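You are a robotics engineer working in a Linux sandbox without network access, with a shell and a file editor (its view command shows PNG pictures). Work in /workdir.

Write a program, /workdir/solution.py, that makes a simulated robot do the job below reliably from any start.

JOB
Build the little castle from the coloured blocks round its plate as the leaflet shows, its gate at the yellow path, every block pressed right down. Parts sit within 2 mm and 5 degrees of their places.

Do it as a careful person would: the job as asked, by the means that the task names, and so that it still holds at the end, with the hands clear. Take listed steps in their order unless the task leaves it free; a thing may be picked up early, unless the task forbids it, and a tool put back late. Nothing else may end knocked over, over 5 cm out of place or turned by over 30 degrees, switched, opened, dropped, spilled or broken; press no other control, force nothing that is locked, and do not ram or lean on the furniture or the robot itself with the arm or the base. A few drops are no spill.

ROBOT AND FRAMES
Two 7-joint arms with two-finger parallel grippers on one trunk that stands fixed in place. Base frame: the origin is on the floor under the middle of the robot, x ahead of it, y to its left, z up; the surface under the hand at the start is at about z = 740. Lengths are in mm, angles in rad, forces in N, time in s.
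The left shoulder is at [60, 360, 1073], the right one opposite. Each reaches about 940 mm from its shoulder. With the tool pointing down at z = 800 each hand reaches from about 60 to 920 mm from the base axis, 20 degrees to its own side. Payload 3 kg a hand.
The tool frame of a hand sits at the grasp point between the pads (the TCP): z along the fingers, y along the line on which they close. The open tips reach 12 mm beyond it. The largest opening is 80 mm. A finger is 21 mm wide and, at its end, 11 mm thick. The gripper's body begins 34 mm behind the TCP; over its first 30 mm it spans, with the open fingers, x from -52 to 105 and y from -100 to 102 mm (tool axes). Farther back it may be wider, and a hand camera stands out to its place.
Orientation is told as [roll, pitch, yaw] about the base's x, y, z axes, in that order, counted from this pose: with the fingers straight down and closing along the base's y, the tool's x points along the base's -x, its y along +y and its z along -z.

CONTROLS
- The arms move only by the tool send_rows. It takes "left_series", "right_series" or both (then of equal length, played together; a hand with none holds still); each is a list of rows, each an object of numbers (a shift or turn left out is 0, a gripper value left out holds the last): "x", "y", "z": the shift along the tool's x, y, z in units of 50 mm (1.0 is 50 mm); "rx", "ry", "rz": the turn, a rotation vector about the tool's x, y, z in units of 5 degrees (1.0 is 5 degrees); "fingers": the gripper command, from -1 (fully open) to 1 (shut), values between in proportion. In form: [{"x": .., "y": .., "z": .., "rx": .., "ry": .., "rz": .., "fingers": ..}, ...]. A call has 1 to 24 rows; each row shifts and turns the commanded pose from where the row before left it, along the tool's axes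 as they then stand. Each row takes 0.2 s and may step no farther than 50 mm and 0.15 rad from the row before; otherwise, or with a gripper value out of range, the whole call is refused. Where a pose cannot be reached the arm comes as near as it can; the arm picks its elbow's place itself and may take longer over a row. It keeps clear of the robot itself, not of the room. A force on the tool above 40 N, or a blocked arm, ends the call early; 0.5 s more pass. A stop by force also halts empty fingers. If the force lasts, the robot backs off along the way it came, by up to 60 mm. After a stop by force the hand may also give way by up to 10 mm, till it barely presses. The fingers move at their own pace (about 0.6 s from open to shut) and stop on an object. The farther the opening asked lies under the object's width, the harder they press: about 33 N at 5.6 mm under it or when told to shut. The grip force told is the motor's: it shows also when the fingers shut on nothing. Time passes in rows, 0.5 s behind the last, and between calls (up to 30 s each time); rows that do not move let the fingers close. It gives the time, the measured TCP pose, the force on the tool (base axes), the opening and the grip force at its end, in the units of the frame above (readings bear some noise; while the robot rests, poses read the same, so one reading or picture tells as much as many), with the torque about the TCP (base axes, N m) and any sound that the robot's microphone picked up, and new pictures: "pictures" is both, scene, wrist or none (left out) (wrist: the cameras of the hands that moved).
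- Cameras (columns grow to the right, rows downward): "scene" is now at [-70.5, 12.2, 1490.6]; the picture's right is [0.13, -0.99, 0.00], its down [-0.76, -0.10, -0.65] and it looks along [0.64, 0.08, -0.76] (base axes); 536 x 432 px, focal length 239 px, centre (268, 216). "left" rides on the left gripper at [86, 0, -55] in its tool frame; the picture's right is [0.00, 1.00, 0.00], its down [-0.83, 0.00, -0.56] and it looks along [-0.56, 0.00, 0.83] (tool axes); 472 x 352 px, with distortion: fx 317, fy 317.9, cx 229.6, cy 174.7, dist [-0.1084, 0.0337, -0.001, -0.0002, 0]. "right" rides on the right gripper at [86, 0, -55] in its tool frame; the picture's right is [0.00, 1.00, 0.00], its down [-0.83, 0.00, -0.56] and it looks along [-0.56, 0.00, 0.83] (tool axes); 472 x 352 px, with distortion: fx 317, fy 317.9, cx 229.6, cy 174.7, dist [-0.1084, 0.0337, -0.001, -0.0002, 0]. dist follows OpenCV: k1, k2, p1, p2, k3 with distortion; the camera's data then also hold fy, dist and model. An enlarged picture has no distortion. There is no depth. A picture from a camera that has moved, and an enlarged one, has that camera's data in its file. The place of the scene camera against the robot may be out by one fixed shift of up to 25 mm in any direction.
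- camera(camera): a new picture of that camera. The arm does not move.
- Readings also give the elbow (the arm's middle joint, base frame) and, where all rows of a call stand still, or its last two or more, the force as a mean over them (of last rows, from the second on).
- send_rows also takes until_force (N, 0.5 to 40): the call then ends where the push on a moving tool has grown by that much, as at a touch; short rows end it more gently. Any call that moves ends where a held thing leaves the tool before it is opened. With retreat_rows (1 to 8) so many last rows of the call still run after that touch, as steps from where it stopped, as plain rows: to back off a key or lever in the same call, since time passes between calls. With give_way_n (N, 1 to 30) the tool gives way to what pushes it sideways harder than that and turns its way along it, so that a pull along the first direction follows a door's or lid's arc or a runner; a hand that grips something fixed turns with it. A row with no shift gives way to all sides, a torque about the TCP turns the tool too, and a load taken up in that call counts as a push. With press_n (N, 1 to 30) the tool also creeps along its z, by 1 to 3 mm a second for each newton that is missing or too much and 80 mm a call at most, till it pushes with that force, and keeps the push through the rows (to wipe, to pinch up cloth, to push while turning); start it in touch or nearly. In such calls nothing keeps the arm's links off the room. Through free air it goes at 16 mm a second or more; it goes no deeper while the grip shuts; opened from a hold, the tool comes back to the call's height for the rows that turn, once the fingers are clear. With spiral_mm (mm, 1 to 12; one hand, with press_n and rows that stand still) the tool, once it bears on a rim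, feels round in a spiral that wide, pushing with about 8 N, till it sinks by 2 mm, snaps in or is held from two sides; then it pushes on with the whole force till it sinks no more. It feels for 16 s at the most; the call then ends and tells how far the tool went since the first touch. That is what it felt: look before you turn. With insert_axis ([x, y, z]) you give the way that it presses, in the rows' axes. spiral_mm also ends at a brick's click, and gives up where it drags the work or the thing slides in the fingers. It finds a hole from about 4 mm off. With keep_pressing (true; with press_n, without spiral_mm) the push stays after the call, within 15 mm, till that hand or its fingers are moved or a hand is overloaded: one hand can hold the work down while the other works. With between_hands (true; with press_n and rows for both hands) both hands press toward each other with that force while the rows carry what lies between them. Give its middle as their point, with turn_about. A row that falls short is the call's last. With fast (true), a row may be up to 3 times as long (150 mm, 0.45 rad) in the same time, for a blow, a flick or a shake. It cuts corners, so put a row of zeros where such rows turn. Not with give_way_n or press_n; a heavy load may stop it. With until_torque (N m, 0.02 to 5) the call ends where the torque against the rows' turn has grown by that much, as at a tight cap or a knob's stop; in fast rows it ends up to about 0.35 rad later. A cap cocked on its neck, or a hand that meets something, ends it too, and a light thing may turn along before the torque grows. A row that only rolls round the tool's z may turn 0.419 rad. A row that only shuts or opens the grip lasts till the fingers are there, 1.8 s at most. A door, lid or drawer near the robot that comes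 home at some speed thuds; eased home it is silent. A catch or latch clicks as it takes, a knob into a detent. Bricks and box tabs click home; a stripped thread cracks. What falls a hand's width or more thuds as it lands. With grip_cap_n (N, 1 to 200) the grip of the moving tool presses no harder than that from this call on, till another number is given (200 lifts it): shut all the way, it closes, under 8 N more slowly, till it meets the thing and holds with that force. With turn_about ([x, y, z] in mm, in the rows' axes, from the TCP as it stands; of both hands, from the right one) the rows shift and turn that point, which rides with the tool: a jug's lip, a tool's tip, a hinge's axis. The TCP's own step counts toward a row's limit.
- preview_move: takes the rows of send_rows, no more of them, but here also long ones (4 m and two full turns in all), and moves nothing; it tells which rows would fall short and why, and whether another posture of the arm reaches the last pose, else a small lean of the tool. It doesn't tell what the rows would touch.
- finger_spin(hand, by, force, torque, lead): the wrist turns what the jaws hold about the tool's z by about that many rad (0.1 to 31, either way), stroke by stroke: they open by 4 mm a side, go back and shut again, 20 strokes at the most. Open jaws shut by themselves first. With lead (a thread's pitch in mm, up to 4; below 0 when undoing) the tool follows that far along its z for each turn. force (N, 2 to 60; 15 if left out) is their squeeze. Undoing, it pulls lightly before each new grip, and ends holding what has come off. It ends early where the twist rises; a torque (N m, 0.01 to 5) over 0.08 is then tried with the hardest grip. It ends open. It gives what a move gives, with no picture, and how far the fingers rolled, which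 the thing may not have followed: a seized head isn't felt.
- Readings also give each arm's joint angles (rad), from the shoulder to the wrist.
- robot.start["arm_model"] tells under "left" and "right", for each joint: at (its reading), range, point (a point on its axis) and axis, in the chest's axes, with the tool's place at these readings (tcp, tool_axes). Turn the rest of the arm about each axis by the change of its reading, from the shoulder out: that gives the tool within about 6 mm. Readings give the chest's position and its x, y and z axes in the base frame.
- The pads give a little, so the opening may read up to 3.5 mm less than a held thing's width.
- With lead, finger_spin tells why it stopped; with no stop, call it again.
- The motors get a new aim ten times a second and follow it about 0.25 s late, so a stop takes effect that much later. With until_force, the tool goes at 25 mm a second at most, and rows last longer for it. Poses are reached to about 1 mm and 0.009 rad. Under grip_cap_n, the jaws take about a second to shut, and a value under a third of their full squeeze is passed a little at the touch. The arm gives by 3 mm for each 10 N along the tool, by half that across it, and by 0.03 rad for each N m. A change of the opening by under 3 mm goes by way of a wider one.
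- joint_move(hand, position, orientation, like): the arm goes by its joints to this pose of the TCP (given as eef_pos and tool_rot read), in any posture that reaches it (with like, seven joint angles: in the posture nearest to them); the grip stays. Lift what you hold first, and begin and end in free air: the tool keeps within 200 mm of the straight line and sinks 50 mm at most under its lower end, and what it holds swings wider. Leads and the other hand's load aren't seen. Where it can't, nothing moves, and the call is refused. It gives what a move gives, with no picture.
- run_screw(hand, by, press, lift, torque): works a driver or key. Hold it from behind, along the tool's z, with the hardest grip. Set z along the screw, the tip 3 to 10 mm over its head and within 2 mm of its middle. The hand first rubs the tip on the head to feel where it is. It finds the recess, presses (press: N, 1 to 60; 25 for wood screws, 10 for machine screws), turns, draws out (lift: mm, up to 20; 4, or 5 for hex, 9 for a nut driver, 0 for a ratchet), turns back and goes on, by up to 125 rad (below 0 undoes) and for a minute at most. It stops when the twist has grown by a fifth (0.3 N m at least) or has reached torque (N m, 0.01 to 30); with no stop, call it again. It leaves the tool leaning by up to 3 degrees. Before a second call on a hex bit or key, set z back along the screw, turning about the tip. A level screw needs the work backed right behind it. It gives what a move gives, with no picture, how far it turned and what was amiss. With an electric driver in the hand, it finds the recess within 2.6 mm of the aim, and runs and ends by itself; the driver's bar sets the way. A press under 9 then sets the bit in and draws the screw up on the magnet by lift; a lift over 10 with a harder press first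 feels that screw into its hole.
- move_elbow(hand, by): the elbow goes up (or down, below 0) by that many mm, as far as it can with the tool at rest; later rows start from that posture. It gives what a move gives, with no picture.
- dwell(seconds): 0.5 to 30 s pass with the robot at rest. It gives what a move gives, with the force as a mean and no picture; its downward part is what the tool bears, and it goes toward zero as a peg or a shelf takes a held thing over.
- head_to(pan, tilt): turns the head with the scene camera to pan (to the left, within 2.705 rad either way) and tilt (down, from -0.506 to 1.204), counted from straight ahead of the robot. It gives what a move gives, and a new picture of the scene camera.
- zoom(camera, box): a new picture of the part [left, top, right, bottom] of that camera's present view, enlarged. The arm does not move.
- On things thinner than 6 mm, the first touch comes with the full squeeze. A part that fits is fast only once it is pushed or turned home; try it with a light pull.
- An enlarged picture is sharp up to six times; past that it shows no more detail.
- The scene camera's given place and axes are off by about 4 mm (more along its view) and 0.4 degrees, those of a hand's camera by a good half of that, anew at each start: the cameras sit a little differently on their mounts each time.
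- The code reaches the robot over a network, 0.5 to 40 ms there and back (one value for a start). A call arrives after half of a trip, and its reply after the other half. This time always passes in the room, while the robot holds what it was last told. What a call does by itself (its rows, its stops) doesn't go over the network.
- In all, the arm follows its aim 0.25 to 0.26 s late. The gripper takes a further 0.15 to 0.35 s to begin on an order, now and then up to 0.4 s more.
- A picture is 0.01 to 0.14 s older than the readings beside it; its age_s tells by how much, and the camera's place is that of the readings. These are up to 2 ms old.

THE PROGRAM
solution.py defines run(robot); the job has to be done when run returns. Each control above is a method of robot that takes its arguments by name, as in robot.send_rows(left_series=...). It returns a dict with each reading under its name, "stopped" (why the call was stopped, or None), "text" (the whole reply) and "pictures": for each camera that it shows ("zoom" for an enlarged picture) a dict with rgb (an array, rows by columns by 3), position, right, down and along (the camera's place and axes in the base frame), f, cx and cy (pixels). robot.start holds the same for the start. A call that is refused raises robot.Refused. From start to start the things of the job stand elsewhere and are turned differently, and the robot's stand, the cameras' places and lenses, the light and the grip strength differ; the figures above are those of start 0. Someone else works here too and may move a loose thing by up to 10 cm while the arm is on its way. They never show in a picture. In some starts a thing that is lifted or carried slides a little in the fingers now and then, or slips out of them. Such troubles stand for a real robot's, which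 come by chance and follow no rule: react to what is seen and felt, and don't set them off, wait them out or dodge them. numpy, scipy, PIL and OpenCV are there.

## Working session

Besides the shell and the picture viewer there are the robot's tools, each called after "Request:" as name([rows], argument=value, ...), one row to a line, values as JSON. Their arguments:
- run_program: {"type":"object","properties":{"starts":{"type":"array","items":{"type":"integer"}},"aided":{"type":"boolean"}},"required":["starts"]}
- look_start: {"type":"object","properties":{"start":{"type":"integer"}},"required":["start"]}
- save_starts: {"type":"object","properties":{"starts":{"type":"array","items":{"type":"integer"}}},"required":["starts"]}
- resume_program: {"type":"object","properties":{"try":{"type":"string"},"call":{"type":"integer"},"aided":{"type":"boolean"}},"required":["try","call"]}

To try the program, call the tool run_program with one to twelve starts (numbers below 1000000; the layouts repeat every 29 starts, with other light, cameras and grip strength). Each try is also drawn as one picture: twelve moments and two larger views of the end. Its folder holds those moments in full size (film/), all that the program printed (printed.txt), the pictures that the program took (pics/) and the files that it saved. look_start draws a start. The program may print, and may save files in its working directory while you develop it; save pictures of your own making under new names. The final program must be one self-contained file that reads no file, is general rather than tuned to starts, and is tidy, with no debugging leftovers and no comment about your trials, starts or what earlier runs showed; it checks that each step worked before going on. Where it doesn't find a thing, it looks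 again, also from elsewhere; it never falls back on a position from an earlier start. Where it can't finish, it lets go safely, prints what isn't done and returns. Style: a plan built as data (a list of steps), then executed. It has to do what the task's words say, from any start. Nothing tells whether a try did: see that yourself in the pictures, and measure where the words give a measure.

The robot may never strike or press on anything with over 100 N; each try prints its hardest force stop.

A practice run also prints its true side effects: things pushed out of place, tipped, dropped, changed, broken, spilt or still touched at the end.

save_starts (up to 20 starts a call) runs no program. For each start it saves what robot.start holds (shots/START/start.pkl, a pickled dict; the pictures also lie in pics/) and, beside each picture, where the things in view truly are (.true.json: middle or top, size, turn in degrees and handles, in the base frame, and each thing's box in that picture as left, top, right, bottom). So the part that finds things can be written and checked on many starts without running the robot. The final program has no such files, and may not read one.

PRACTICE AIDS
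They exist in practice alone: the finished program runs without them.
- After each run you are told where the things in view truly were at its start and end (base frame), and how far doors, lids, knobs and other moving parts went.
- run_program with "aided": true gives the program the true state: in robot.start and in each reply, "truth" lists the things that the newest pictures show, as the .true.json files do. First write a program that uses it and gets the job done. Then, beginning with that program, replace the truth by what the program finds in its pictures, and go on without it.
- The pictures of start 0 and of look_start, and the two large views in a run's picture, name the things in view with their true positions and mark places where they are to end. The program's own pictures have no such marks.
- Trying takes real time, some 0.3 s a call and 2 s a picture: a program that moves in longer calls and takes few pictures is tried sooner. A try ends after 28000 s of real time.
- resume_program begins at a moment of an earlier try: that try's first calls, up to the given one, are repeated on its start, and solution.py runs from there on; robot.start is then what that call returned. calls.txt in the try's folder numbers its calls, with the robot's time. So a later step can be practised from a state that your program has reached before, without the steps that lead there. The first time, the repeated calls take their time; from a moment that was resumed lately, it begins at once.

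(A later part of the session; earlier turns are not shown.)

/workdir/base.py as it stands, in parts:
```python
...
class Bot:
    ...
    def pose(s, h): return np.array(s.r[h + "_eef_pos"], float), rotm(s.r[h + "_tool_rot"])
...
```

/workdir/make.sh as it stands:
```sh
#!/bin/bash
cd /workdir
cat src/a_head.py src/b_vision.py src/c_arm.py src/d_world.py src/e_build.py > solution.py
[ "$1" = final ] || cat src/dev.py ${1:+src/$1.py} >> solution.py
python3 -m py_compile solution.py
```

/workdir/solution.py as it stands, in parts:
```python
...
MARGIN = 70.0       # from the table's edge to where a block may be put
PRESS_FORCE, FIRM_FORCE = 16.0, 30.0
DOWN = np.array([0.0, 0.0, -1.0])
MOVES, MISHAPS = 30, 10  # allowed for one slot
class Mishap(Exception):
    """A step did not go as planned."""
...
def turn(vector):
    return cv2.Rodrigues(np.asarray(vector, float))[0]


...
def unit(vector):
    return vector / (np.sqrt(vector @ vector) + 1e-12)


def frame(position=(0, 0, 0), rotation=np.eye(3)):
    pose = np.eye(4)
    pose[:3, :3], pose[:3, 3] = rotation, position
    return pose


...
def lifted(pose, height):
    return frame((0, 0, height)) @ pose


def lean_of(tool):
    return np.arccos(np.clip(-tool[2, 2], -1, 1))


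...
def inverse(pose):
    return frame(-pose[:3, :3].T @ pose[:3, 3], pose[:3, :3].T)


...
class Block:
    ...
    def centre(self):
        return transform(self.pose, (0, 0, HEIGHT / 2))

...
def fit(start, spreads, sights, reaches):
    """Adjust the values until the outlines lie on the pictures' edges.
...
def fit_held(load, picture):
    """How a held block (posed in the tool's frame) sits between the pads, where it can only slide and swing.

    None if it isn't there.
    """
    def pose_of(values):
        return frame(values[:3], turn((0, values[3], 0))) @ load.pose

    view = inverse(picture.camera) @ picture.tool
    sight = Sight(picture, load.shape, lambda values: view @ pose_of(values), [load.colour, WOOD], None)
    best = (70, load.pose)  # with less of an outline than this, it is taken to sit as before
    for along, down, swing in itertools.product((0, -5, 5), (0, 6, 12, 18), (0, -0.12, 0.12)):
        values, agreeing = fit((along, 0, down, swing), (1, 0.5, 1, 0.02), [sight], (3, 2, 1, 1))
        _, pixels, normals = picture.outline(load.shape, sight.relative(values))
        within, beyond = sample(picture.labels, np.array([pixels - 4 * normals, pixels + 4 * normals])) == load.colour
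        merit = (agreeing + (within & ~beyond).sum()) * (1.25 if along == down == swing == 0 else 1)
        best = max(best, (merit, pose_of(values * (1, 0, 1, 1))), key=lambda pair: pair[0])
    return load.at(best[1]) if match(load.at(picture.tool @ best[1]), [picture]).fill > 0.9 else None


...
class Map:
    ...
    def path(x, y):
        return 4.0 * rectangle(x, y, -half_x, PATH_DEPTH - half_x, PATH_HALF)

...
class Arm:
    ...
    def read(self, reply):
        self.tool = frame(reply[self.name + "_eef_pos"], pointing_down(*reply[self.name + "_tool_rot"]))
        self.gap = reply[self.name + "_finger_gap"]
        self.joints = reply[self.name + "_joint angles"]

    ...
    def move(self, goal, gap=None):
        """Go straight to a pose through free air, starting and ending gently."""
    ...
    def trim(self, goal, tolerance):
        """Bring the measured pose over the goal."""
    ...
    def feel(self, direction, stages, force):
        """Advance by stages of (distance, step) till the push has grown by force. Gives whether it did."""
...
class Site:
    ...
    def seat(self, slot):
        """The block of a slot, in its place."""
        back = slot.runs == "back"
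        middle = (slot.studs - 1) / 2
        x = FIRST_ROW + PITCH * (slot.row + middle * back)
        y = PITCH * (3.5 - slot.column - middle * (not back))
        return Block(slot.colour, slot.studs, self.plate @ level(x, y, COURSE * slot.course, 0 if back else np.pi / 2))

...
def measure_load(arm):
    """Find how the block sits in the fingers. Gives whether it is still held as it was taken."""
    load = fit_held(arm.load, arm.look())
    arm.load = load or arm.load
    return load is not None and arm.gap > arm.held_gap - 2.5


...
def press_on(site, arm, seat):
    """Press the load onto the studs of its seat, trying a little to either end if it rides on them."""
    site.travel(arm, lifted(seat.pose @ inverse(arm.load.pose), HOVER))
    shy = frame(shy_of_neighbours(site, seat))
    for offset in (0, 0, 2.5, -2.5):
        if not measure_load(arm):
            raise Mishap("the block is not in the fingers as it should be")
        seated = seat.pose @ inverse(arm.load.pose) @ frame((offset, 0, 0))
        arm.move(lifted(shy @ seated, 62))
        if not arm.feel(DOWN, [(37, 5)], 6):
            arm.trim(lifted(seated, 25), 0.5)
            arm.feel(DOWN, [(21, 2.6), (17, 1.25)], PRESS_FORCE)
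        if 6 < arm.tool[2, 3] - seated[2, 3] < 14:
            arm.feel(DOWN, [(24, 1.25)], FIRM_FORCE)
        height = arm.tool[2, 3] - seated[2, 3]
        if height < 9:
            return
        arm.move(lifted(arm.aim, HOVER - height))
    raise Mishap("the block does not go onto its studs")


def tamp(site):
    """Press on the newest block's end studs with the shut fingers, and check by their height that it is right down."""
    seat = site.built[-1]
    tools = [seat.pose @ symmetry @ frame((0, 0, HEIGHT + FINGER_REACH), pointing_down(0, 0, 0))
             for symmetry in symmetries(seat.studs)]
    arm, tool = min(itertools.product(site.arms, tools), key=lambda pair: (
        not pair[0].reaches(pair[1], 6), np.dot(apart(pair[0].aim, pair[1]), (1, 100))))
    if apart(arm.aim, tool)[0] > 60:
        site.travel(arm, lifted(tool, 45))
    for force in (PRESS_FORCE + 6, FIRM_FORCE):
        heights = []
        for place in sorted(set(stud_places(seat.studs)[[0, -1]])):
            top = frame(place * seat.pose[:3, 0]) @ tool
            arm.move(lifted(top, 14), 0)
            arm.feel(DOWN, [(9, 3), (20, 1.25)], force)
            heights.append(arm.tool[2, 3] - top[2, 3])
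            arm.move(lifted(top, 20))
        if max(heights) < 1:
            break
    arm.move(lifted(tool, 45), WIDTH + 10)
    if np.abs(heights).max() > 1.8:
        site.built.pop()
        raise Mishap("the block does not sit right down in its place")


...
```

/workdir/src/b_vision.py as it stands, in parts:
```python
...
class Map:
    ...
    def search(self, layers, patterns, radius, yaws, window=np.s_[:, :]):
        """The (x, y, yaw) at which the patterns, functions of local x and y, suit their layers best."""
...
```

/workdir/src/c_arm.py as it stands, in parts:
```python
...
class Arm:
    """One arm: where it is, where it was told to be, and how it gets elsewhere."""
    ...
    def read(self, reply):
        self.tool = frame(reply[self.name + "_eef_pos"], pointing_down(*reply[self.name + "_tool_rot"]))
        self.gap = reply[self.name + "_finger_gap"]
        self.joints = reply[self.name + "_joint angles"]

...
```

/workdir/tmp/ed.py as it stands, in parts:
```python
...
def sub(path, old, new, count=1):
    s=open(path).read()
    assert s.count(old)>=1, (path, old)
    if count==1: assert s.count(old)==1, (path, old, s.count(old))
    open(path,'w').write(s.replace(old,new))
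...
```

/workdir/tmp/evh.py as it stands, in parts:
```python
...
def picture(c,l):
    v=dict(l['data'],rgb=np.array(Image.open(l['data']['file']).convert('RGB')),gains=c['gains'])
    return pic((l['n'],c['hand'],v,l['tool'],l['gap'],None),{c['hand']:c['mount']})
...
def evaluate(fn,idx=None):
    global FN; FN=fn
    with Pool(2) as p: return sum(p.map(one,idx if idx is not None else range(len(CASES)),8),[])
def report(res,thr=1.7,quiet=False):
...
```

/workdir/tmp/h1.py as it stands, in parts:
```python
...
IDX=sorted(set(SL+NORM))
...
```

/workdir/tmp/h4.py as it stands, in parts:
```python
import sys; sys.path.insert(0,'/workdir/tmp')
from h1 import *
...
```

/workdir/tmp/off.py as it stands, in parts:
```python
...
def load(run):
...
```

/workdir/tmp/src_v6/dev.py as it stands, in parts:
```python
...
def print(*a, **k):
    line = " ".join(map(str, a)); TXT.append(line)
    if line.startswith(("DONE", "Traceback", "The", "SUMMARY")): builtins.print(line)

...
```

```bash
cd /workdir; cp -r src tmp/src_v7; cat tmp/ed.py; python3 - <<'E'
import sys; sys.path.insert(0,'/workdir/tmp')
from ed import *
sub(B,'''    """How a held block (posed in the tool's frame) sits between the pads, where it can only slide and swing.

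    None if it isn't there.
    """
    def pose_of(values):
        return frame(values[:3], turn((0, values[3], 0))) @ load.pose
''','''    """How a held block (posed in the tool's frame) sits between the pads, where it can only sink and swing.

    None if it isn't there.
    """
    middle, downhill = load.centre(), unit(picture.tool[2, :3] * (-1, 0, -1))

    def pose_of(values):
        shift = np.r_[values[:2], 0] + values[2] * downhill
        return frame(middle + shift, turn((0, values[3], 0))) @ frame(-middle) @ load.pose
''')
sub(B,'''    for along, down, swing in itertools.product((0, -5, 5), (0, 6, 12, 18), (0, -0.12, 0.12)):
        values, agreeing = fit((along, 0, down, swing), (1, 0.5, 1, 0.02), [sight], (3, 2, 1, 1))
''','''    for sink, swing in itertools.product(range(-10, 30, 5), (0, -0.15, 0.15, -0.3, 0.3, -0.5, 0.5)):
        values, agreeing = fit((0, 0, sink, swing), (0.15, 0.3, 1, 0.01), [sight], (3, 2, 1, 1))
''')
sub(B,"(1.25 if along == down == swing == 0 else 1)","(1.25 if sink == swing == 0 else 1)")
sub(C,'''        self.gap = reply[self.name + "_finger_gap"]
''','''        self.gap, self.squeeze = reply[self.name + "_finger_gap"], reply[self.name + "_finger_force"]
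''')
sub(E,'''        if not measure_load(arm):
            raise Mishap("the block is not in the fingers as it should be")
        seated = seat.pose @ inverse(arm.load.pose) @ frame((offset, 0, 0))
        arm.move(lifted(shy @ seated, 62))
        if not arm.feel(DOWN, [(37, 5)], 6):
            arm.trim(lifted(seated, 25), 0.5)
            arm.feel(DOWN, [(21, 2.6), (17, 1.25)], PRESS_FORCE)
        if 6 < arm.tool[2, 3] - seated[2, 3] < 14:
            arm.feel(DOWN, [(24, 1.25)], FIRM_FORCE)
        height = arm.tool[2, 3] - seated[2, 3]
        if height < 9:
            return
''','''        held = measure_load(arm)
        seated = seat.pose @ inverse(arm.load.pose) @ frame((offset, 0, 0))
        if not held or lean_of(seated) > 0.2:
            raise Mishap("the block is not in the fingers as it should be")
        arm.move(lifted(shy @ seated, 62))
        if not arm.feel(DOWN, [(37, 5)], 6):
            arm.trim(lifted(seated, 25), 0.5)
            arm.feel(DOWN, [(21, 2.6), (13, 1.25)], min(PRESS_FORCE, PAD_HOLD * arm.squeeze))
        if abs(arm.tool[2, 3] - seated[2, 3]) > 3:
            measure_load(arm)
        height = (arm.tool @ arm.load.pose)[2, 3] - seat.pose[2, 3]
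        if height < 9:
            return
''')
sub(A,'''PRESS_FORCE, FIRM_FORCE = 16.0, 30.0
''','''PAD_HOLD = 0.6      # a block bears this share of the fingers' squeeze without sliding between them
PRESS_FORCE = 16.0  # on a held block
TAMP_FORCES = (22.0, 30.0)
''')
sub(E,"for force in (PRESS_FORCE + 6, FIRM_FORCE):","for force in TAMP_FORCES:")
E
./make.sh; grep -n "FIRM" solution.py; diff <(cat tmp/src_v7/[a-e]_*.py) <(cat src/[a-e]_*.py)
```

```text
A,B,C,D,E=['/workdir/src/%s.py'%n for n in('a_head','b_vision','c_arm','d_world','e_build')]
DEV='/workdir/src/dev.py'
def sub(path, old, new, count=1):
    s=open(path).read()
    assert s.count(old)>=1, (path, old)
    if count==1: assert s.count(old)==1, (path, old, s.count(old))
    open(path,'w').write(s.replace(old,new))
def cut(path, start, end, new):
    s=open(path).read()
    a=s.index(start); b=s.index(end,a) if end else len(s)
    open(path,'w').write(s[:a]+new+s[b:])
71c71,73
< PRESS_FORCE, FIRM_FORCE = 16.0, 30.0
---
> PAD_HOLD = 0.6      # a block bears this share of the fingers' squeeze without sliding between them
> PRESS_FORCE = 16.0  # on a held block
> TAMP_FORCES = (22.0, 30.0)
497c499
<     """How a held block (posed in the tool's frame) sits between the pads, where it can only slide and swing.
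---
>     """How a held block (posed in the tool's frame) sits between the pads, where it can only sink and swing.
500a503,504
>     middle, downhill = load.centre(), unit(picture.tool[2, :3] * (-1, 0, -1))
> 
502c506,507
<         return frame(values[:3], turn((0, values[3], 0))) @ load.pose
---
>         shift = np.r_[values[:2], 0] + values[2] * downhill
>         return frame(middle + shift, turn((0, values[3], 0))) @ frame(-middle) @ load.pose
507,508c512,513
<     for along, down, swing in itertools.product((0, -5, 5), (0, 6, 12, 18), (0, -0.12, 0.12)):
<         values, agreeing = fit((along, 0, down, swing), (1, 0.5, 1, 0.02), [sight], (3, 2, 1, 1))
---
>     for sink, swing in itertools.product(range(-10, 30, 5), (0, -0.15, 0.15, -0.3, 0.3, -0.5, 0.5)):
>         values, agreeing = fit((0, 0, sink, swing), (0.15, 0.3, 1, 0.01), [sight], (3, 2, 1, 1))
511c516
<         merit = (agreeing + (within & ~beyond).sum()) * (1.25 if along == down == swing == 0 else 1)
---
>         merit = (agreeing + (within & ~beyond).sum()) * (1.25 if sink == swing == 0 else 1)
895c900
<         self.gap = reply[self.name + "_finger_gap"]
---
>         self.gap, self.squeeze = reply[self.name + "_finger_gap"], reply[self.name + "_finger_force"]
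1628,1629c1633
<         if not measure_load(arm):
<             raise Mishap("the block is not in the fingers as it should be")
---
>         held = measure_load(arm)
1630a1635,1636
>         if not held or lean_of(seated) > 0.2:
>             raise Mishap("the block is not in the fingers as it should be")
1634,1637c1640,1643
<             arm.feel(DOWN, [(21, 2.6), (17, 1.25)], PRESS_FORCE)
<         if 6 < arm.tool[2, 3] - seated[2, 3] < 14:
<             arm.feel(DOWN, [(24, 1.25)], FIRM_FORCE)
<         height = arm.tool[2, 3] - seated[2, 3]
---
>             arm.feel(DOWN, [(21, 2.6), (13, 1.25)], min(PRESS_FORCE, PAD_HOLD * arm.squeeze))
>         if abs(arm.tool[2, 3] - seated[2, 3]) > 3:
>             measure_load(arm)
>         height = (arm.tool @ arm.load.pose)[2, 3] - seat.pose[2, 3]
1653c1659
<     for force in (PRESS_FORCE + 6, FIRM_FORCE):
---
>     for force in TAMP_FORCES:
```

```bash
cd /workdir; python3 - <<'E'
import sys; sys.path.insert(0,'/workdir/tmp')
from ed import *
sub(E,"[(21, 2.6), (13, 1.25)], min(","[(21, 2.6), (17, 1.25)], min(")
E
cat > src/rider.py <<'E'

_rng = np.random.default_rng()
_first = [False]
_press_on, _trim = press_on, Arm.trim
def press_on(site, arm, seat):
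    _first[0] = True
    return _press_on(site, arm, seat)
def _t(arm, goal, tolerance):
    if arm.load is not None and _first[0]:
        _first[0] = False
        a, r = _rng.uniform(0, 2 * np.pi), _rng.uniform(1.5, 5.5)
        print("  RIDER offset %.1f %.1f" % (r * np.cos(a), r * np.sin(a)))
        goal = frame((r * np.cos(a), r * np.sin(a), 0)) @ goal
    return _trim(arm, goal, tolerance)
Arm.trim = _t
E
./make.sh rider; cat > tmp/h6.py <<'E'
import sys; sys.path.insert(0,'/workdir/tmp')
from h1 import *
report(evaluate(S.fit_held,IDX))
E
python3 tmp/h6.py
```

```text
218.1 030_start106 #266 yellow2 lean 0 err [ 0.1 -0.5] true move [-0.8 10.9] tilt 19.7 true 15 swing -28.3
225.0 030_start106 #443 yellow2 lean 8 err [3.7 1.2] true move [-6.8 19.2] tilt 30.3 true 44 swing -30.3
297.0 030_start336 #404 red4 lean 8 no truth but fitted
420.0 032_start336 #356 red4 lean 8 no truth but fitted
429.0 032_start447 #64 yellow2 lean 8 err [ 0.2 -0.8] true move [-0.4  0.4] tilt 1.2 true 4 swing -1.3
500.0 032_start587 #312 green2 lean 0 NONE true move [-17.1  -9.9  24.2] tilt 47 gap 28.8
500.1 032_start587 #316 green2 lean 0 NONE true move [-16.9 -10.2  23.7] tilt 47 gap 28.7
500.2 032_start587 #320 green2 lean 0 NONE true move [-30.3 -11.5  24.5] tilt 74 gap 27.7
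559.0 032_start591 #330 yellow2 lean 38 err [ 0.5 -1.2] true move [0.3 0.3] tilt 3.9 true 0 swing -3.3
562.0 032_start591 #439 green2 lean 0 err [-0.3  0.2] true move [ 0.2 25.7] tilt 8.1 true 5 swing -8.3
756.0 033_start620 #536 yellow2 lean 38 err [0.3 0.1] true move [-0.2 -0.7] tilt 7.4 true 0 swing -7.5
779.0 033_start621 #565 yellow2 lean 23 err [ 1.  -1.4] true move [-0.6  2. ] tilt 0.3 true 4 swing 0.4
810.0 035_start646 #92 yellow1 lean 0 err [ 2.6 -4.1] true move [-2.5  1.9] tilt 0.1 true 0 swing 0.4
858.0 039_start336 #387 red4 lean 7 no truth but fitted
152 mean [0.16, 0.05, 0.28] sd [0.62, 0.66, 1.51] |x| [0.3 1.  2.1 3.7] |z| [0.4 1.  1.7 4.1] |tilt| [ 0.4  1.   6.  13.7]
```

Request:
run_program(starts=[620,591,336,646,584,609], aided=true)

```text
start 620: the program ran to its end; ended at 1352 s after 722 calls; force stops 0; side effects: none; picture: runs/041_start620/film.png
truly, at the start (base frame, mm): three-stud castle block middle [731.0, 173.0, 769.0], turned -79.0 degrees; three-stud castle block middle [716.0, -501.0, 769.0], turned 78.0 degrees; three-stud castle block middle [748.0, -179.0, 769.0], turned -114.0 degrees; three-stud castle block middle [676.0, 352.0, 769.0], turned 21.0 degrees; two-stud castle block middle [558.0, -316.0, 769.0], turned -70.0 degrees; two-stud castle block middle [845.0, -37.0, 769.0], turned -107.0 degrees; one-stud castle block middle [532.0, 154.0, 769.0], turned -72.0 degrees; one-stud castle block middle [820.0, -112.0, 769.0], turned 23.0 degrees; two-stud castle block middle [652.0, 222.0, 769.0], turned 90.0 degrees; two-stud castle block middle [597.0, -453.0, 769.0], turned -42.0 degrees; four-stud castle block middle [807.0, -312.0, 769.0], turned -117.0 degrees; two-stud castle block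 middle [602.0, 132.0, 769.0], turned -65.0 degrees; two-stud castle block middle [750.0, -32.0, 769.0], turned -58.0 degrees; one-stud castle block middle [602.0, -239.0, 769.0], turned -114.0 degrees; one-stud castle block middle [528.0, 309.0, 769.0], turned -113.0 degrees; two-stud castle block middle [911.0, 258.0, 769.0], turned -132.0 degrees
truly, at the end (base frame, mm): three-stud castle block middle [617.0, -175.0, 778.0], turned 0.0 degrees; three-stud castle block middle [551.0, -142.0, 778.0], turned -90.0 degrees; three-stud castle block middle [550.0, 23.0, 778.0], turned 90.0 degrees; two-stud castle block middle [567.0, 56.0, 818.0], turned 0.0 degrees; two-stud castle block middle [567.0, -175.0, 818.0], turned -180.0 degrees; one-stud castle block middle [650.0, -175.0, 818.0], turned 0.0 degrees; two-stud castle block middle [551.0, 6.0, 818.0], turned 90.0 degrees; two-stud castle block middle [551.0, -126.0, 818.0], turned -90.0 degrees; four-stud castle block middle [551.0, -60.0, 858.0], turned -90.0 degrees; two-stud castle block middle [550.0, 39.0, 858.0], turned -90.0 degrees; two-stud castle block middle [551.0, -159.0, 858.0], turned -90.0 degrees; one-stud castle block middle [551.0, -175.0, 898.0], turned -180.0 degrees; one-stud castle block middle [550.0, 56.0, 898.0], turned -90.0 degrees; two-stud castle block middle [551.0, -60.0, 898.0], turned 90.0 degrees; one-stud castle block middle [550.0, 56.0, 938.0], turned -180.0 degrees
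SUMMARY mishaps 0, not done 0
DONE calls 722 sim 1352 s real 1298 s cpu 186 s

start 591: the program ran to its end; ended at 1466 s after 788 calls; force stops 0; side effects: none; picture: runs/041_start591/film.png
truly, at the start (base frame, mm): three-stud castle block middle [731.0, 173.0, 769.0], turned -79.0 degrees; three-stud castle block middle [716.0, -501.0, 769.0], turned 78.0 degrees; three-stud castle block middle [748.0, -179.0, 769.0], turned -114.0 degrees; three-stud castle block middle [676.0, 352.0, 769.0], turned 21.0 degrees; two-stud castle block middle [558.0, -316.0, 769.0], turned -70.0 degrees; two-stud castle block middle [845.0, -37.0, 769.0], turned -107.0 degrees; one-stud castle block middle [532.0, 154.0, 769.0], turned -72.0 degrees; one-stud castle block middle [820.0, -112.0, 769.0], turned 23.0 degrees; two-stud castle block middle [652.0, 222.0, 769.0], turned 90.0 degrees; two-stud castle block middle [597.0, -453.0, 769.0], turned -42.0 degrees; four-stud castle block middle [807.0, -312.0, 769.0], turned -117.0 degrees; two-stud castle block middle [602.0, 132.0, 769.0], turned -65.0 degrees; two-stud castle block middle [750.0, -32.0, 769.0], turned -58.0 degrees; one-stud castle block middle [602.0, -239.0, 769.0], turned -114.0 degrees; one-stud castle block middle [528.0, 309.0, 769.0], turned -113.0 degrees; two-stud castle block middle [911.0, 258.0, 769.0], turned -132.0 degrees
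truly, at the end (base frame, mm): three-stud castle block middle [616.0, 56.0, 778.0], turned 0.0 degrees; three-stud castle block middle [617.0, -175.0, 778.0], turned 0.0 degrees; three-stud castle block middle [551.0, -142.0, 778.0], turned -90.0 degrees; three-stud castle block middle [550.0, 23.0, 778.0], turned 90.0 degrees; two-stud castle block middle [567.0, 56.0, 818.0], turned 0.0 degrees; two-stud castle block middle [567.0, -175.0, 818.0], turned -180.0 degrees; one-stud castle block middle [649.0, 56.0, 818.0], turned 0.0 degrees; one-stud castle block middle [650.0, -175.0, 818.0], turned 0.0 degrees; two-stud castle block middle [551.0, 6.0, 818.0], turned 90.0 degrees; two-stud castle block middle [551.0, -126.0, 818.0], turned -90.0 degrees; four-stud castle block middle [551.0, -60.0, 858.0], turned -90.0 degrees; two-stud castle block middle [550.0, 39.0, 858.0], turned -90.0 degrees; two-stud castle block middle [551.0, -159.0, 858.0], turned -90.0 degrees; one-stud castle block middle [613.0, -579.0, 769.0], turned -120.0 degrees; one-stud castle block middle [550.0, 56.0, 898.0], turned -90.0 degrees; two-stud castle block middle [963.0, 242.0, 769.0], turned -127.0 degrees
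SUMMARY mishaps 10, not done 3
DONE calls 788 sim 1466 s real 1336 s cpu 244 s

start 336: the program ran to its end; ended at 1277 s after 690 calls; force stops 0; side effects: none; picture: runs/041_start336/film.png
truly, at the start (base frame, mm): three-stud castle block middle [781.0, 179.0, 769.0], turned -57.0 degrees; three-stud castle block middle [781.0, -436.0, 769.0], turned 116.0 degrees; three-stud castle block middle [612.0, -276.0, 769.0], turned -87.0 degrees; three-stud castle block middle [674.0, 318.0, 769.0], turned 34.0 degrees; two-stud castle block middle [491.0, -327.0, 769.0], turned -62.0 degrees; two-stud castle block middle [707.0, 66.0, 769.0], turned -102.0 degrees; one-stud castle block middle [566.0, 130.0, 769.0], turned -45.0 degrees; one-stud castle block middle [726.0, -186.0, 769.0], turned 121.0 degrees; two-stud castle block middle [689.0, 200.0, 769.0], turned -93.0 degrees; two-stud castle block middle [523.0, -433.0, 769.0], turned 81.0 degrees; four-stud castle block middle [798.0, -276.0, 769.0], turned -77.0 degrees; two-stud castle block middle [627.0, 135.0, 769.0], turned -85.0 degrees; two-stud castle block middle [721.0, -43.0, 769.0], turned -88.0 degrees; one-stud castle block middle [700.0, -263.0, 769.0], turned -81.0 degrees; one-stud castle block middle [514.0, 286.0, 769.0], turned -92.0 degrees; two-stud castle block middle [899.0, 266.0, 769.0], turned -114.0 degrees
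truly, at the end (base frame, mm): three-stud castle block middle [616.0, -175.0, 778.0], turned 180.0 degrees; three-stud castle block middle [551.0, -142.0, 778.0], turned -90.0 degrees; three-stud castle block middle [551.0, 23.0, 778.0], turned 90.0 degrees; two-stud castle block middle [567.0, -175.0, 818.0], turned 0.0 degrees; two-stud castle block middle [567.0, 56.0, 818.0], turned 0.0 degrees; one-stud castle block middle [649.0, -175.0, 818.0], turned 90.0 degrees; two-stud castle block middle [551.0, 6.0, 818.0], turned -90.0 degrees; two-stud castle block middle [551.0, -126.0, 818.0], turned 90.0 degrees; four-stud castle block middle [551.0, -60.0, 858.0], turned -90.0 degrees; two-stud castle block middle [551.0, 39.0, 858.0], turned 90.0 degrees; two-stud castle block middle [551.0, -159.0, 858.0], turned -90.0 degrees; one-stud castle block middle [551.0, -175.0, 898.0], turned -90.0 degrees; one-stud castle block middle [550.0, 56.0, 898.0], turned -90.0 degrees; two-stud castle block middle [551.0, -60.0, 898.0], turned 90.0 degrees; one-stud castle block middle [550.0, 56.0, 938.0], turned -90.0 degrees
SUMMARY mishaps 1, not done 0
DONE calls 690 sim 1276 s real 1206 s cpu 179 s

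start 646: the program ran to its end; ended at 1140 s after 617 calls; force stops 0; side effects: none; picture: runs/041_start646/film.png
truly, at the start (base frame, mm): three-stud castle block middle [663.0, 111.0, 769.0], turned -74.0 degrees; three-stud castle block middle [563.0, -650.0, 769.0], turned -42.0 degrees; three-stud castle block middle [515.0, -391.0, 769.0], turned -87.0 degrees; three-stud castle block middle [530.0, 204.0, 769.0], turned 0.0 degrees; two-stud castle block middle [407.0, -345.0, 769.0], turned -110.0 degrees; two-stud castle block middle [693.0, -76.0, 769.0], turned -99.0 degrees; one-stud castle block middle [500.0, 90.0, 769.0], turned -57.0 degrees; one-stud castle block middle [623.0, -166.0, 769.0], turned -82.0 degrees; two-stud castle block middle [575.0, 53.0, 769.0], turned -75.0 degrees; two-stud castle block middle [465.0, -531.0, 769.0], turned -32.0 degrees; four-stud castle block middle [678.0, -437.0, 769.0], turned -75.0 degrees; two-stud castle block middle [375.0, -12.0, 769.0], turned -96.0 degrees; two-stud castle block middle [605.0, -259.0, 769.0], turned -101.0 degrees; one-stud castle block middle [702.0, -290.0, 769.0], turned -87.0 degrees; one-stud castle block middle [451.0, 31.0, 769.0], turned -113.0 degrees; two-stud castle block middle [651.0, 269.0, 769.0], turned -111.0 degrees
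truly, at the end (base frame, mm): three-stud castle block middle [517.0, -44.0, 778.0], turned 0.0 degrees; three-stud castle block middle [517.0, -275.0, 778.0], turned 0.0 degrees; three-stud castle block middle [451.0, -242.0, 778.0], turned -90.0 degrees; three-stud castle block middle [451.0, -77.0, 778.0], turned -90.0 degrees; two-stud castle block middle [467.0, -275.0, 818.0], turned -180.0 degrees; two-stud castle block middle [451.0, -160.0, 898.0], turned -90.0 degrees; one-stud castle block middle [550.0, -44.0, 818.0], turned 0.0 degrees; one-stud castle block middle [550.0, -275.0, 818.0], turned -90.0 degrees; two-stud castle block middle [451.0, -94.0, 818.0], turned -90.0 degrees; two-stud castle block middle [451.0, -226.0, 818.0], turned 90.0 degrees; four-stud castle block middle [451.0, -160.0, 858.0], turned -90.0 degrees; two-stud castle block middle [451.0, -61.0, 858.0], turned -90.0 degrees; two-stud castle block middle [451.0, -259.0, 858.0], turned -90.0 degrees; one-stud castle block middle [451.0, -275.0, 898.0], turned 0.0 degrees; one-stud castle block middle [451.0, -44.0, 898.0], turned 0.0 degrees; two-stud castle block middle [467.0, -44.0, 818.0], turned -180.0 degrees
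SUMMARY mishaps 0, not done 0
DONE calls 617 sim 1138 s real 1159 s cpu 171 s

start 584: the program ran to its end; ended at 1247 s after 656 calls; force stops 0; side effects: none; picture: runs/041_start584/film.png
truly, at the start (base frame, mm): three-stud castle block middle [750.0, 212.0, 769.0], turned -105.0 degrees; three-stud castle block middle [703.0, -488.0, 769.0], turned -80.0 degrees; three-stud castle block middle [602.0, -302.0, 769.0], turned -97.0 degrees; three-stud castle block middle [552.0, 350.0, 769.0], turned 9.0 degrees; two-stud castle block middle [527.0, -279.0, 769.0], turned -88.0 degrees; two-stud castle block middle [829.0, 51.0, 769.0], turned -89.0 degrees; one-stud castle block middle [579.0, 123.0, 769.0], turned -93.0 degrees; one-stud castle block middle [729.0, -44.0, 769.0], turned -29.0 degrees; two-stud castle block middle [657.0, 147.0, 769.0], turned -98.0 degrees; two-stud castle block middle [620.0, -418.0, 769.0], turned -4.0 degrees; four-stud castle block middle [790.0, -247.0, 769.0], turned -88.0 degrees; two-stud castle block middle [726.0, 77.0, 769.0], turned -78.0 degrees; two-stud castle block middle [784.0, -119.0, 769.0], turned -78.0 degrees; one-stud castle block middle [691.0, -270.0, 769.0], turned -62.0 degrees; one-stud castle block middle [529.0, 227.0, 769.0], turned -108.0 degrees; two-stud castle block middle [708.0, 357.0, 769.0], turned -124.0 degrees
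truly, at the end (base frame, mm): three-stud castle block middle [617.0, -175.0, 778.0], turned 0.0 degrees; three-stud castle block middle [551.0, -142.0, 778.0], turned -90.0 degrees; three-stud castle block middle [550.0, 23.0, 778.0], turned -90.0 degrees; two-stud castle block middle [567.0, -175.0, 818.0], turned 0.0 degrees; two-stud castle block middle [551.0, -60.0, 898.0], turned 90.0 degrees; one-stud castle block middle [650.0, -175.0, 818.0], turned 0.0 degrees; two-stud castle block middle [551.0, 6.0, 818.0], turned -90.0 degrees; two-stud castle block middle [551.0, -126.0, 818.0], turned 90.0 degrees; four-stud castle block middle [551.0, -60.0, 858.0], turned -90.0 degrees; two-stud castle block middle [550.0, 39.0, 858.0], turned -90.0 degrees; two-stud castle block middle [551.0, -159.0, 858.0], turned -90.0 degrees; one-stud castle block middle [551.0, -175.0, 898.0], turned -90.0 degrees; one-stud castle block middle [550.0, 56.0, 898.0], turned -90.0 degrees; two-stud castle block middle [567.0, 56.0, 818.0], turned -180.0 degrees; one-stud castle block middle [550.0, 56.0, 938.0], turned -90.0 degrees
SUMMARY mishaps 1, not done 0
DONE calls 656 sim 1246 s real 1223 s cpu 161 s

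start 609: the program ran to its end; ended at 1134 s after 617 calls; force stops 0; side effects: none; picture: runs/041_start609/film.png
truly, at the start (base frame, mm): three-stud castle block middle [720.0, 294.0, 769.0], turned -69.0 degrees; three-stud castle block middle [706.0, -397.0, 769.0], turned 137.0 degrees; three-stud castle block middle [505.0, -219.0, 769.0], turned -98.0 degrees; three-stud castle block middle [448.0, 475.0, 769.0], turned 31.0 degrees; two-stud castle block middle [443.0, -200.0, 769.0], turned -94.0 degrees; two-stud castle block middle [743.0, 103.0, 769.0], turned -98.0 degrees; one-stud castle block middle [464.0, 248.0, 769.0], turned -79.0 degrees; one-stud castle block middle [702.0, -70.0, 769.0], turned 105.0 degrees; two-stud castle block middle [591.0, 336.0, 769.0], turned -80.0 degrees; two-stud castle block middle [402.0, -301.0, 769.0], turned 46.0 degrees; four-stud castle block middle [729.0, -185.0, 769.0], turned -67.0 degrees; two-stud castle block middle [629.0, 153.0, 769.0], turned -93.0 degrees; two-stud castle block middle [629.0, 32.0, 769.0], turned -86.0 degrees; one-stud castle block middle [608.0, -95.0, 769.0], turned -109.0 degrees; one-stud castle block middle [383.0, 314.0, 769.0], turned -134.0 degrees; two-stud castle block middle [672.0, 460.0, 769.0], turned -75.0 degrees
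truly, at the end (base frame, mm): three-stud castle block middle [517.0, -75.0, 778.0], turned -180.0 degrees; three-stud castle block middle [451.0, -42.0, 778.0], turned -90.0 degrees; three-stud castle block middle [450.0, 123.0, 778.0], turned -90.0 degrees; two-stud castle block middle [467.0, -75.0, 818.0], turned -180.0 degrees; two-stud castle block middle [450.0, 40.0, 898.0], turned 90.0 degrees; one-stud castle block middle [549.0, 156.0, 818.0], turned 0.0 degrees; one-stud castle block middle [550.0, -75.0, 818.0], turned -180.0 degrees; two-stud castle block middle [450.0, 106.0, 818.0], turned -90.0 degrees; two-stud castle block middle [451.0, -26.0, 818.0], turned 90.0 degrees; four-stud castle block middle [450.0, 40.0, 858.0], turned -90.0 degrees; two-stud castle block middle [450.0, 139.0, 858.0], turned 90.0 degrees; two-stud castle block middle [451.0, -59.0, 858.0], turned -90.0 degrees; one-stud castle block middle [451.0, -75.0, 898.0], turned 0.0 degrees; one-stud castle block middle [450.0, 156.0, 898.0], turned -90.0 degrees; two-stud castle block middle [467.0, 156.0, 818.0], turned 0.0 degrees; one-stud castle block middle [450.0, 156.0, 938.0], turned -90.0 degrees
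SUMMARY mishaps 0, not done 0
DONE calls 617 sim 1132 s real 1106 s cpu 148 s
```

```bash
cd /workdir; awk '/step=8, colour=5, studs=2/,0' runs/041_start591/dev.txt | grep -v "joint_move\|move_elbow" | cut -c1-250 | head -70; grep -n "yellow2 c=\[9" runs/041_start591/dev.txt | head -5 | cut -c1-200
```

```text
== #590 t=1094 Slot(step=8, colour=5, studs=2, column=3, row=0, course=3, runs='across')
 #590 move 0.0s FINAL None
 #591 RELAY 2.4s left yellow2 c=[913.4 257.3 769. ] yaw 47.1 grasp [ 0.    9.75 35.03] lean 30/30 open 80 -> yellow2 c=[795.  280.1 769. ] yaw 0.0
  !! #594 confirm: the block, or something near it, is not where it was
      why: [1618.02    0.74    0.25  342.17]
  !! #594 pick: the block, or something near it, is not where it was
Step 8, yellow 2-stud block: the block, or something near it, is not where it was.
   doubtful: ['yellow2 c=[963.9 242.3 769. ] yaw 53.9']
   #613 spot yellow 1.0s [956.11 237.48 773.87]
   #625 spot yellow 0.3s [962.18 242.43 770.26]
   #625 stray 2.7s 5 views yellow2 c=[962.8 242.  769. ] yaw -127.4 | truth two-s d=[-0.2 -0.   0. ] dyaw -0.4 tilt 0
#625 survey 9.6s: 3 loose, leaflet [912.2  -24.25 742.  ] yaw -3.8
 #625 move 0.0s FINAL None
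 #625 RELAY 0.4s None yellow2 c=[962.8 242.  769. ] yaw -127.4
 #625 blockers 0.4s []
 #625 DRAG 1.8s yellow2 c=[962.8 242.  769. ] yaw -127.4 None
Step 8, yellow 2-stud block: the hands can't get at the block.
   doubtful: ['yellow2 c=[962.  243.6 769. ] yaw 39.8']
   #644 spot yellow 1.2s [956.58 236.08 773.29]
   #657 spot yellow 0.4s [962.43 242.69 770.2 ]
   #657 stray 3.9s 5 views yellow2 c=[963.  242.1 769. ] yaw 52.4 | truth two-s d=[0.  0.1 0. ] dyaw -0.6 tilt 0
#657 survey 12.0s: 3 loose, leaflet [912.22 -24.82 742.  ] yaw -3.9
 #657 move 0.0s FINAL None
 #657 RELAY 0.4s None yellow2 c=[963.  242.1 769. ] yaw 52.4
 #657 blockers 0.4s []
 #657 DRAG 1.8s yellow2 c=[963.  242.1 769. ] yaw 52.4 None
Step 8, yellow 2-stud block: the hands can't get at the block.
   doubtful: ['yellow1 c=[963.8 225.1 769. ] yaw 175.2']
#676 survey 4.6s: 3 loose, leaflet [912.39 -24.8  742.  ] yaw -3.8
      TRUE ODD {'name': 'two-stud castle block', 'centre': [963.0, 242.0, 769.0], 'size': [66.0, 33.0, 58.0], 'yaw': -127.0, 'tilt': 0, 'foot_top_z': [740.0, 798.0]}
 #676 move 0.0s FINAL None
 #676 RELAY 0.4s None yellow2 c=[960.  245.8 769. ] yaw 30.9
 #676 blockers 0.5s []
 #676 DRAG 2.1s yellow2 c=[960.  245.8 769. ] yaw 30.9 None
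Step 8, yellow 2-stud block: the hands can't get at the block.
#694 survey 4.6s: 3 loose, leaflet [911.94 -24.69 742.  ] yaw -3.9
 #694 move 0.0s FINAL None
 #694 RELAY 0.4s None yellow2 c=[963.2 242.7 769. ] yaw 55.9
 #694 blockers 0.4s []
 #694 DRAG 1.4s yellow2 c=[963.2 242.7 769. ] yaw 55.9 None
Step 8, yellow 2-stud block: the hands can't get at the block.
   doubtful: ['yellow1 c=[955.  229.5 769. ] yaw -129.3']
#712 survey 5.7s: 3 loose, leaflet [912.64 -24.16 742.  ] yaw -3.9
      TRUE ODD {'name': 'two-stud castle block', 'centre': [963.0, 242.0, 769.0], 'size': [66.0, 33.0, 58.0], 'yaw': -127.0, 'tilt': 0, 'foot_top_z': [740.0, 798.0]}
 #712 move 0.0s FINAL None
 #712 RELAY 0.6s None yellow2 c=[960.4 245.7 769. ] yaw 30.2
 #712 blockers 0.5s []
 #712 DRAG 1.9s yellow2 c=[960.4 245.7 769. ] yaw 30.2 None
Step 8, yellow 2-stud block: the hands can't get at the block.
   doubtful: ['yellow1 c=[966.2 226.  769. ] yaw -169.0']
#731 survey 5.6s: 3 loose, leaflet [912.49 -24.25 742.  ] yaw -3.9
      TRUE ODD {'name': 'two-stud castle block', 'centre': [963.0, 242.0, 769.0], 'size': [66.0, 33.0, 58.0], 'yaw': -127.0, 'tilt': 0, 'foot_top_z': [740.0, 798.0]}
 #731 move 0.0s FINAL None
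 #731 RELAY 0.5s None yellow2 c=[959.7 248.5 769. ] yaw 21.9
 #731 blockers 0.4s []
 #731 DRAG 2.7s yellow2 c=[959.7 248.5 769. ] yaw 21.9 None
Step 8, yellow 2-stud block: the hands can't get at the block.
#750 survey 5.8s: 3 loose, leaflet [912.29 -24.41 742.  ] yaw -3.8
      TRUE ODD {'name': 'two-stud castle block', 'centre': [963.0, 242.0, 769.0], 'size': [66.0, 33.0, 58.0], 'yaw': -127.0, 'tilt': 0, 'foot_top_z': [740.0, 798.0]}
 #750 move 0.0s FINAL None
 #750 RELAY 0.4s None yellow2 c=[959.6 244.7 769. ] yaw 69.3
 #750 blockers 0.4s []
 #750 DRAG 1.6s yellow2 c=[959.6 244.7 769. ] yaw 69.3 None
Step 8, yellow 2-stud block: the hands can't get at the block.
#768 survey 6.6s: 3 loose, leaflet [912.41 -25.03 742.  ] yaw -3.8
      TRUE ODD {'name': 'two-stud castle block', 'centre': [963.0, 242.0, 769.0], 'size': [66.0, 33.0, 58.0], 'yaw': -127.0, 'tilt': 0, 'foot_top_z': [740.0, 798.0]}
 #768 move 0.0s FINAL None
 #768 RELAY 0.4s None yellow2 c=[958.9 244.6 769. ] yaw 71.5
 #768 blockers 0.4s []
 #768 DRAG 1.7s yellow2 c=[958.9 244.6 769. ] yaw 71.5 None
24:      yellow2 c=[913.4 257.3 769. ] yaw 47.1
281: #591 RELAY 2.4s left yellow2 c=[913.4 257.3 769. ] yaw 47.1 grasp [ 0.    9.75 35.03] lean 30/30 open 80 -> yellow2 c=[795.  280.1 769. ] yaw 0.0
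287:   doubtful: ['yellow2 c=[963.9 242.3 769. ] yaw 53.9']
290:   #625 stray 2.7s 5 views yellow2 c=[962.8 242.  769. ] yaw -127.4 | truth two-s d=[-0.2 -0.   0. ] dyaw -0.4 tilt 0
293: #625 RELAY 0.4s None yellow2 c=[962.8 242.  769. ] yaw -127.4
```

```bash
cd /workdir; python3 - <<'E'
import glob,re,collections
for f in sorted(glob.glob('runs/041_*/dev.txt')):
    L=open(f).read().split('\n'); seq=[];on=False;out=[]
    for l in L:
        m=re.search(r'RIDER offset (\S+) (\S+)',l)
        if m: off=(float(m[1]),float(m[2])); k=0; on=True; ex=''
        elif on and re.search(r"until_force': (1\d\.\d+)\}",l): k+=1
        elif on and ' load ' in l:
            m=re.search(r'shift \[(.*?)\] pitch (\S+)',l); s=[float(x) for x in m[1].split()]
            if abs(s[2])>2 or abs(float(m[2]))>3: ex+=' (z%.0f p%s)'%(s[2],m[2])
        elif on and ('release' in l or '!!' in l):
            on=False; out.append('%.1f:%d%s'%((off[0]**2+off[1]**2)**.5,k,ex))
    print(f[5:17],' '.join(out)); print('   ',[l for l in L if l.startswith('Step')][:3], [l.split('tamp')[1] for l in L if ' tamp [' in l and len(l.split('[')[1].split())>2])
E
```

```text
041_start336 1.9:1 2.6:2 2.3:1 4.1:2 3.4:2 3.2:2 2.6:3 3.0:1 4.7:1 3.9:1 4.7:2 3.8:2 1.6:2 5.4:2 5.4:2 2.8:2 3.1:2
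    ['Step 4, green 1-stud block: the fingers did not close on the block.'] [' [-0.2  0. ]', ' [-0.2  0. ]']
041_start584 1.6:2 2.5:1 3.6:1 3.2:1 2.5:2 5.5:2 1.9:1 1.7:2 3.2:2 2.6:2 4.1:2 4.4:2 3.4:2 3.9:2 4.7:2 3.3:2 2.1:1
    ['Step 2, blue 3-stud block: the block, or something near it, is not where it was.'] [' [-0.1 -0. ]']
041_start591 3.5:2 2.0:2 (z6 p-0.4) 2.8:2 1.7:1 4.5:1 3.4:1 4.7:2 4.1:2 3.6:1 2.8:2 2.1:1 2.6:2 3.1:2 2.7:2
    ['Step 8, yellow 2-stud block: the block, or something near it, is not where it was.', "Step 8, yellow 2-stud block: the hands can't get at the block.", "Step 8, yellow 2-stud block: the hands can't get at the block."] [' [-0.3  0. ]', ' [-0.2  0. ]', ' [-0.2  0. ]']
041_start609 4.9:2 3.7:2 4.8:2 2.3:1 4.2:2 1.8:1 2.3:1 5.4:2 2.8:1 2.7:1 2.6:1 2.7:2 5.4:2 2.4:1 4.8:2 3.9:2 5.1:2
    [] []
041_start620 4.1:2 4.7:2 3.0:2 3.6:2 2.7:2 4.4:2 3.0:2 3.6:1 3.6:2 3.1:1 5.1:2 1.7:1 3.5:2 4.6:2 5.1:2 1.8:2 4.5:2
    [] [' [ 0.2 -0. ]']
041_start646 2.5:1 2.3:2 2.4:1 3.5:2 2.0:1 2.4:2 4.8:2 3.3:2 4.4:2 1.7:1 1.9:2 3.4:2 3.6:2 1.9:1 5.4:2 4.4:2 4.9:2
    [] [' [ 0.1 -0. ]', ' [ 0.1 -0. ]', ' [-0.2 -0. ]']
```

```bash
cd /workdir; ls; cat make.sh; wc -l src/*.py; ls tries 2>/dev/null | tail -5
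```

```text
__pycache__
base.py
make.sh
pics
runs
shots
solution.py
src
start0
tmp
#!/bin/bash
cd /workdir
cat src/a_head.py src/b_vision.py src/c_arm.py src/d_world.py src/e_build.py > solution.py
[ "$1" = final ] || cat src/dev.py ${1:+src/$1.py} >> solution.py
python3 -m py_compile solution.py
  297 src/a_head.py
  544 src/b_vision.py
  237 src/c_arm.py
  258 src/d_world.py
  131 src/dev.py
   24 src/dropper.py
  454 src/e_build.py
   31 src/probe.py
   15 src/rider.py
   10 src/stopper.py
   12 src/surveyonly.py
 2013 total
```

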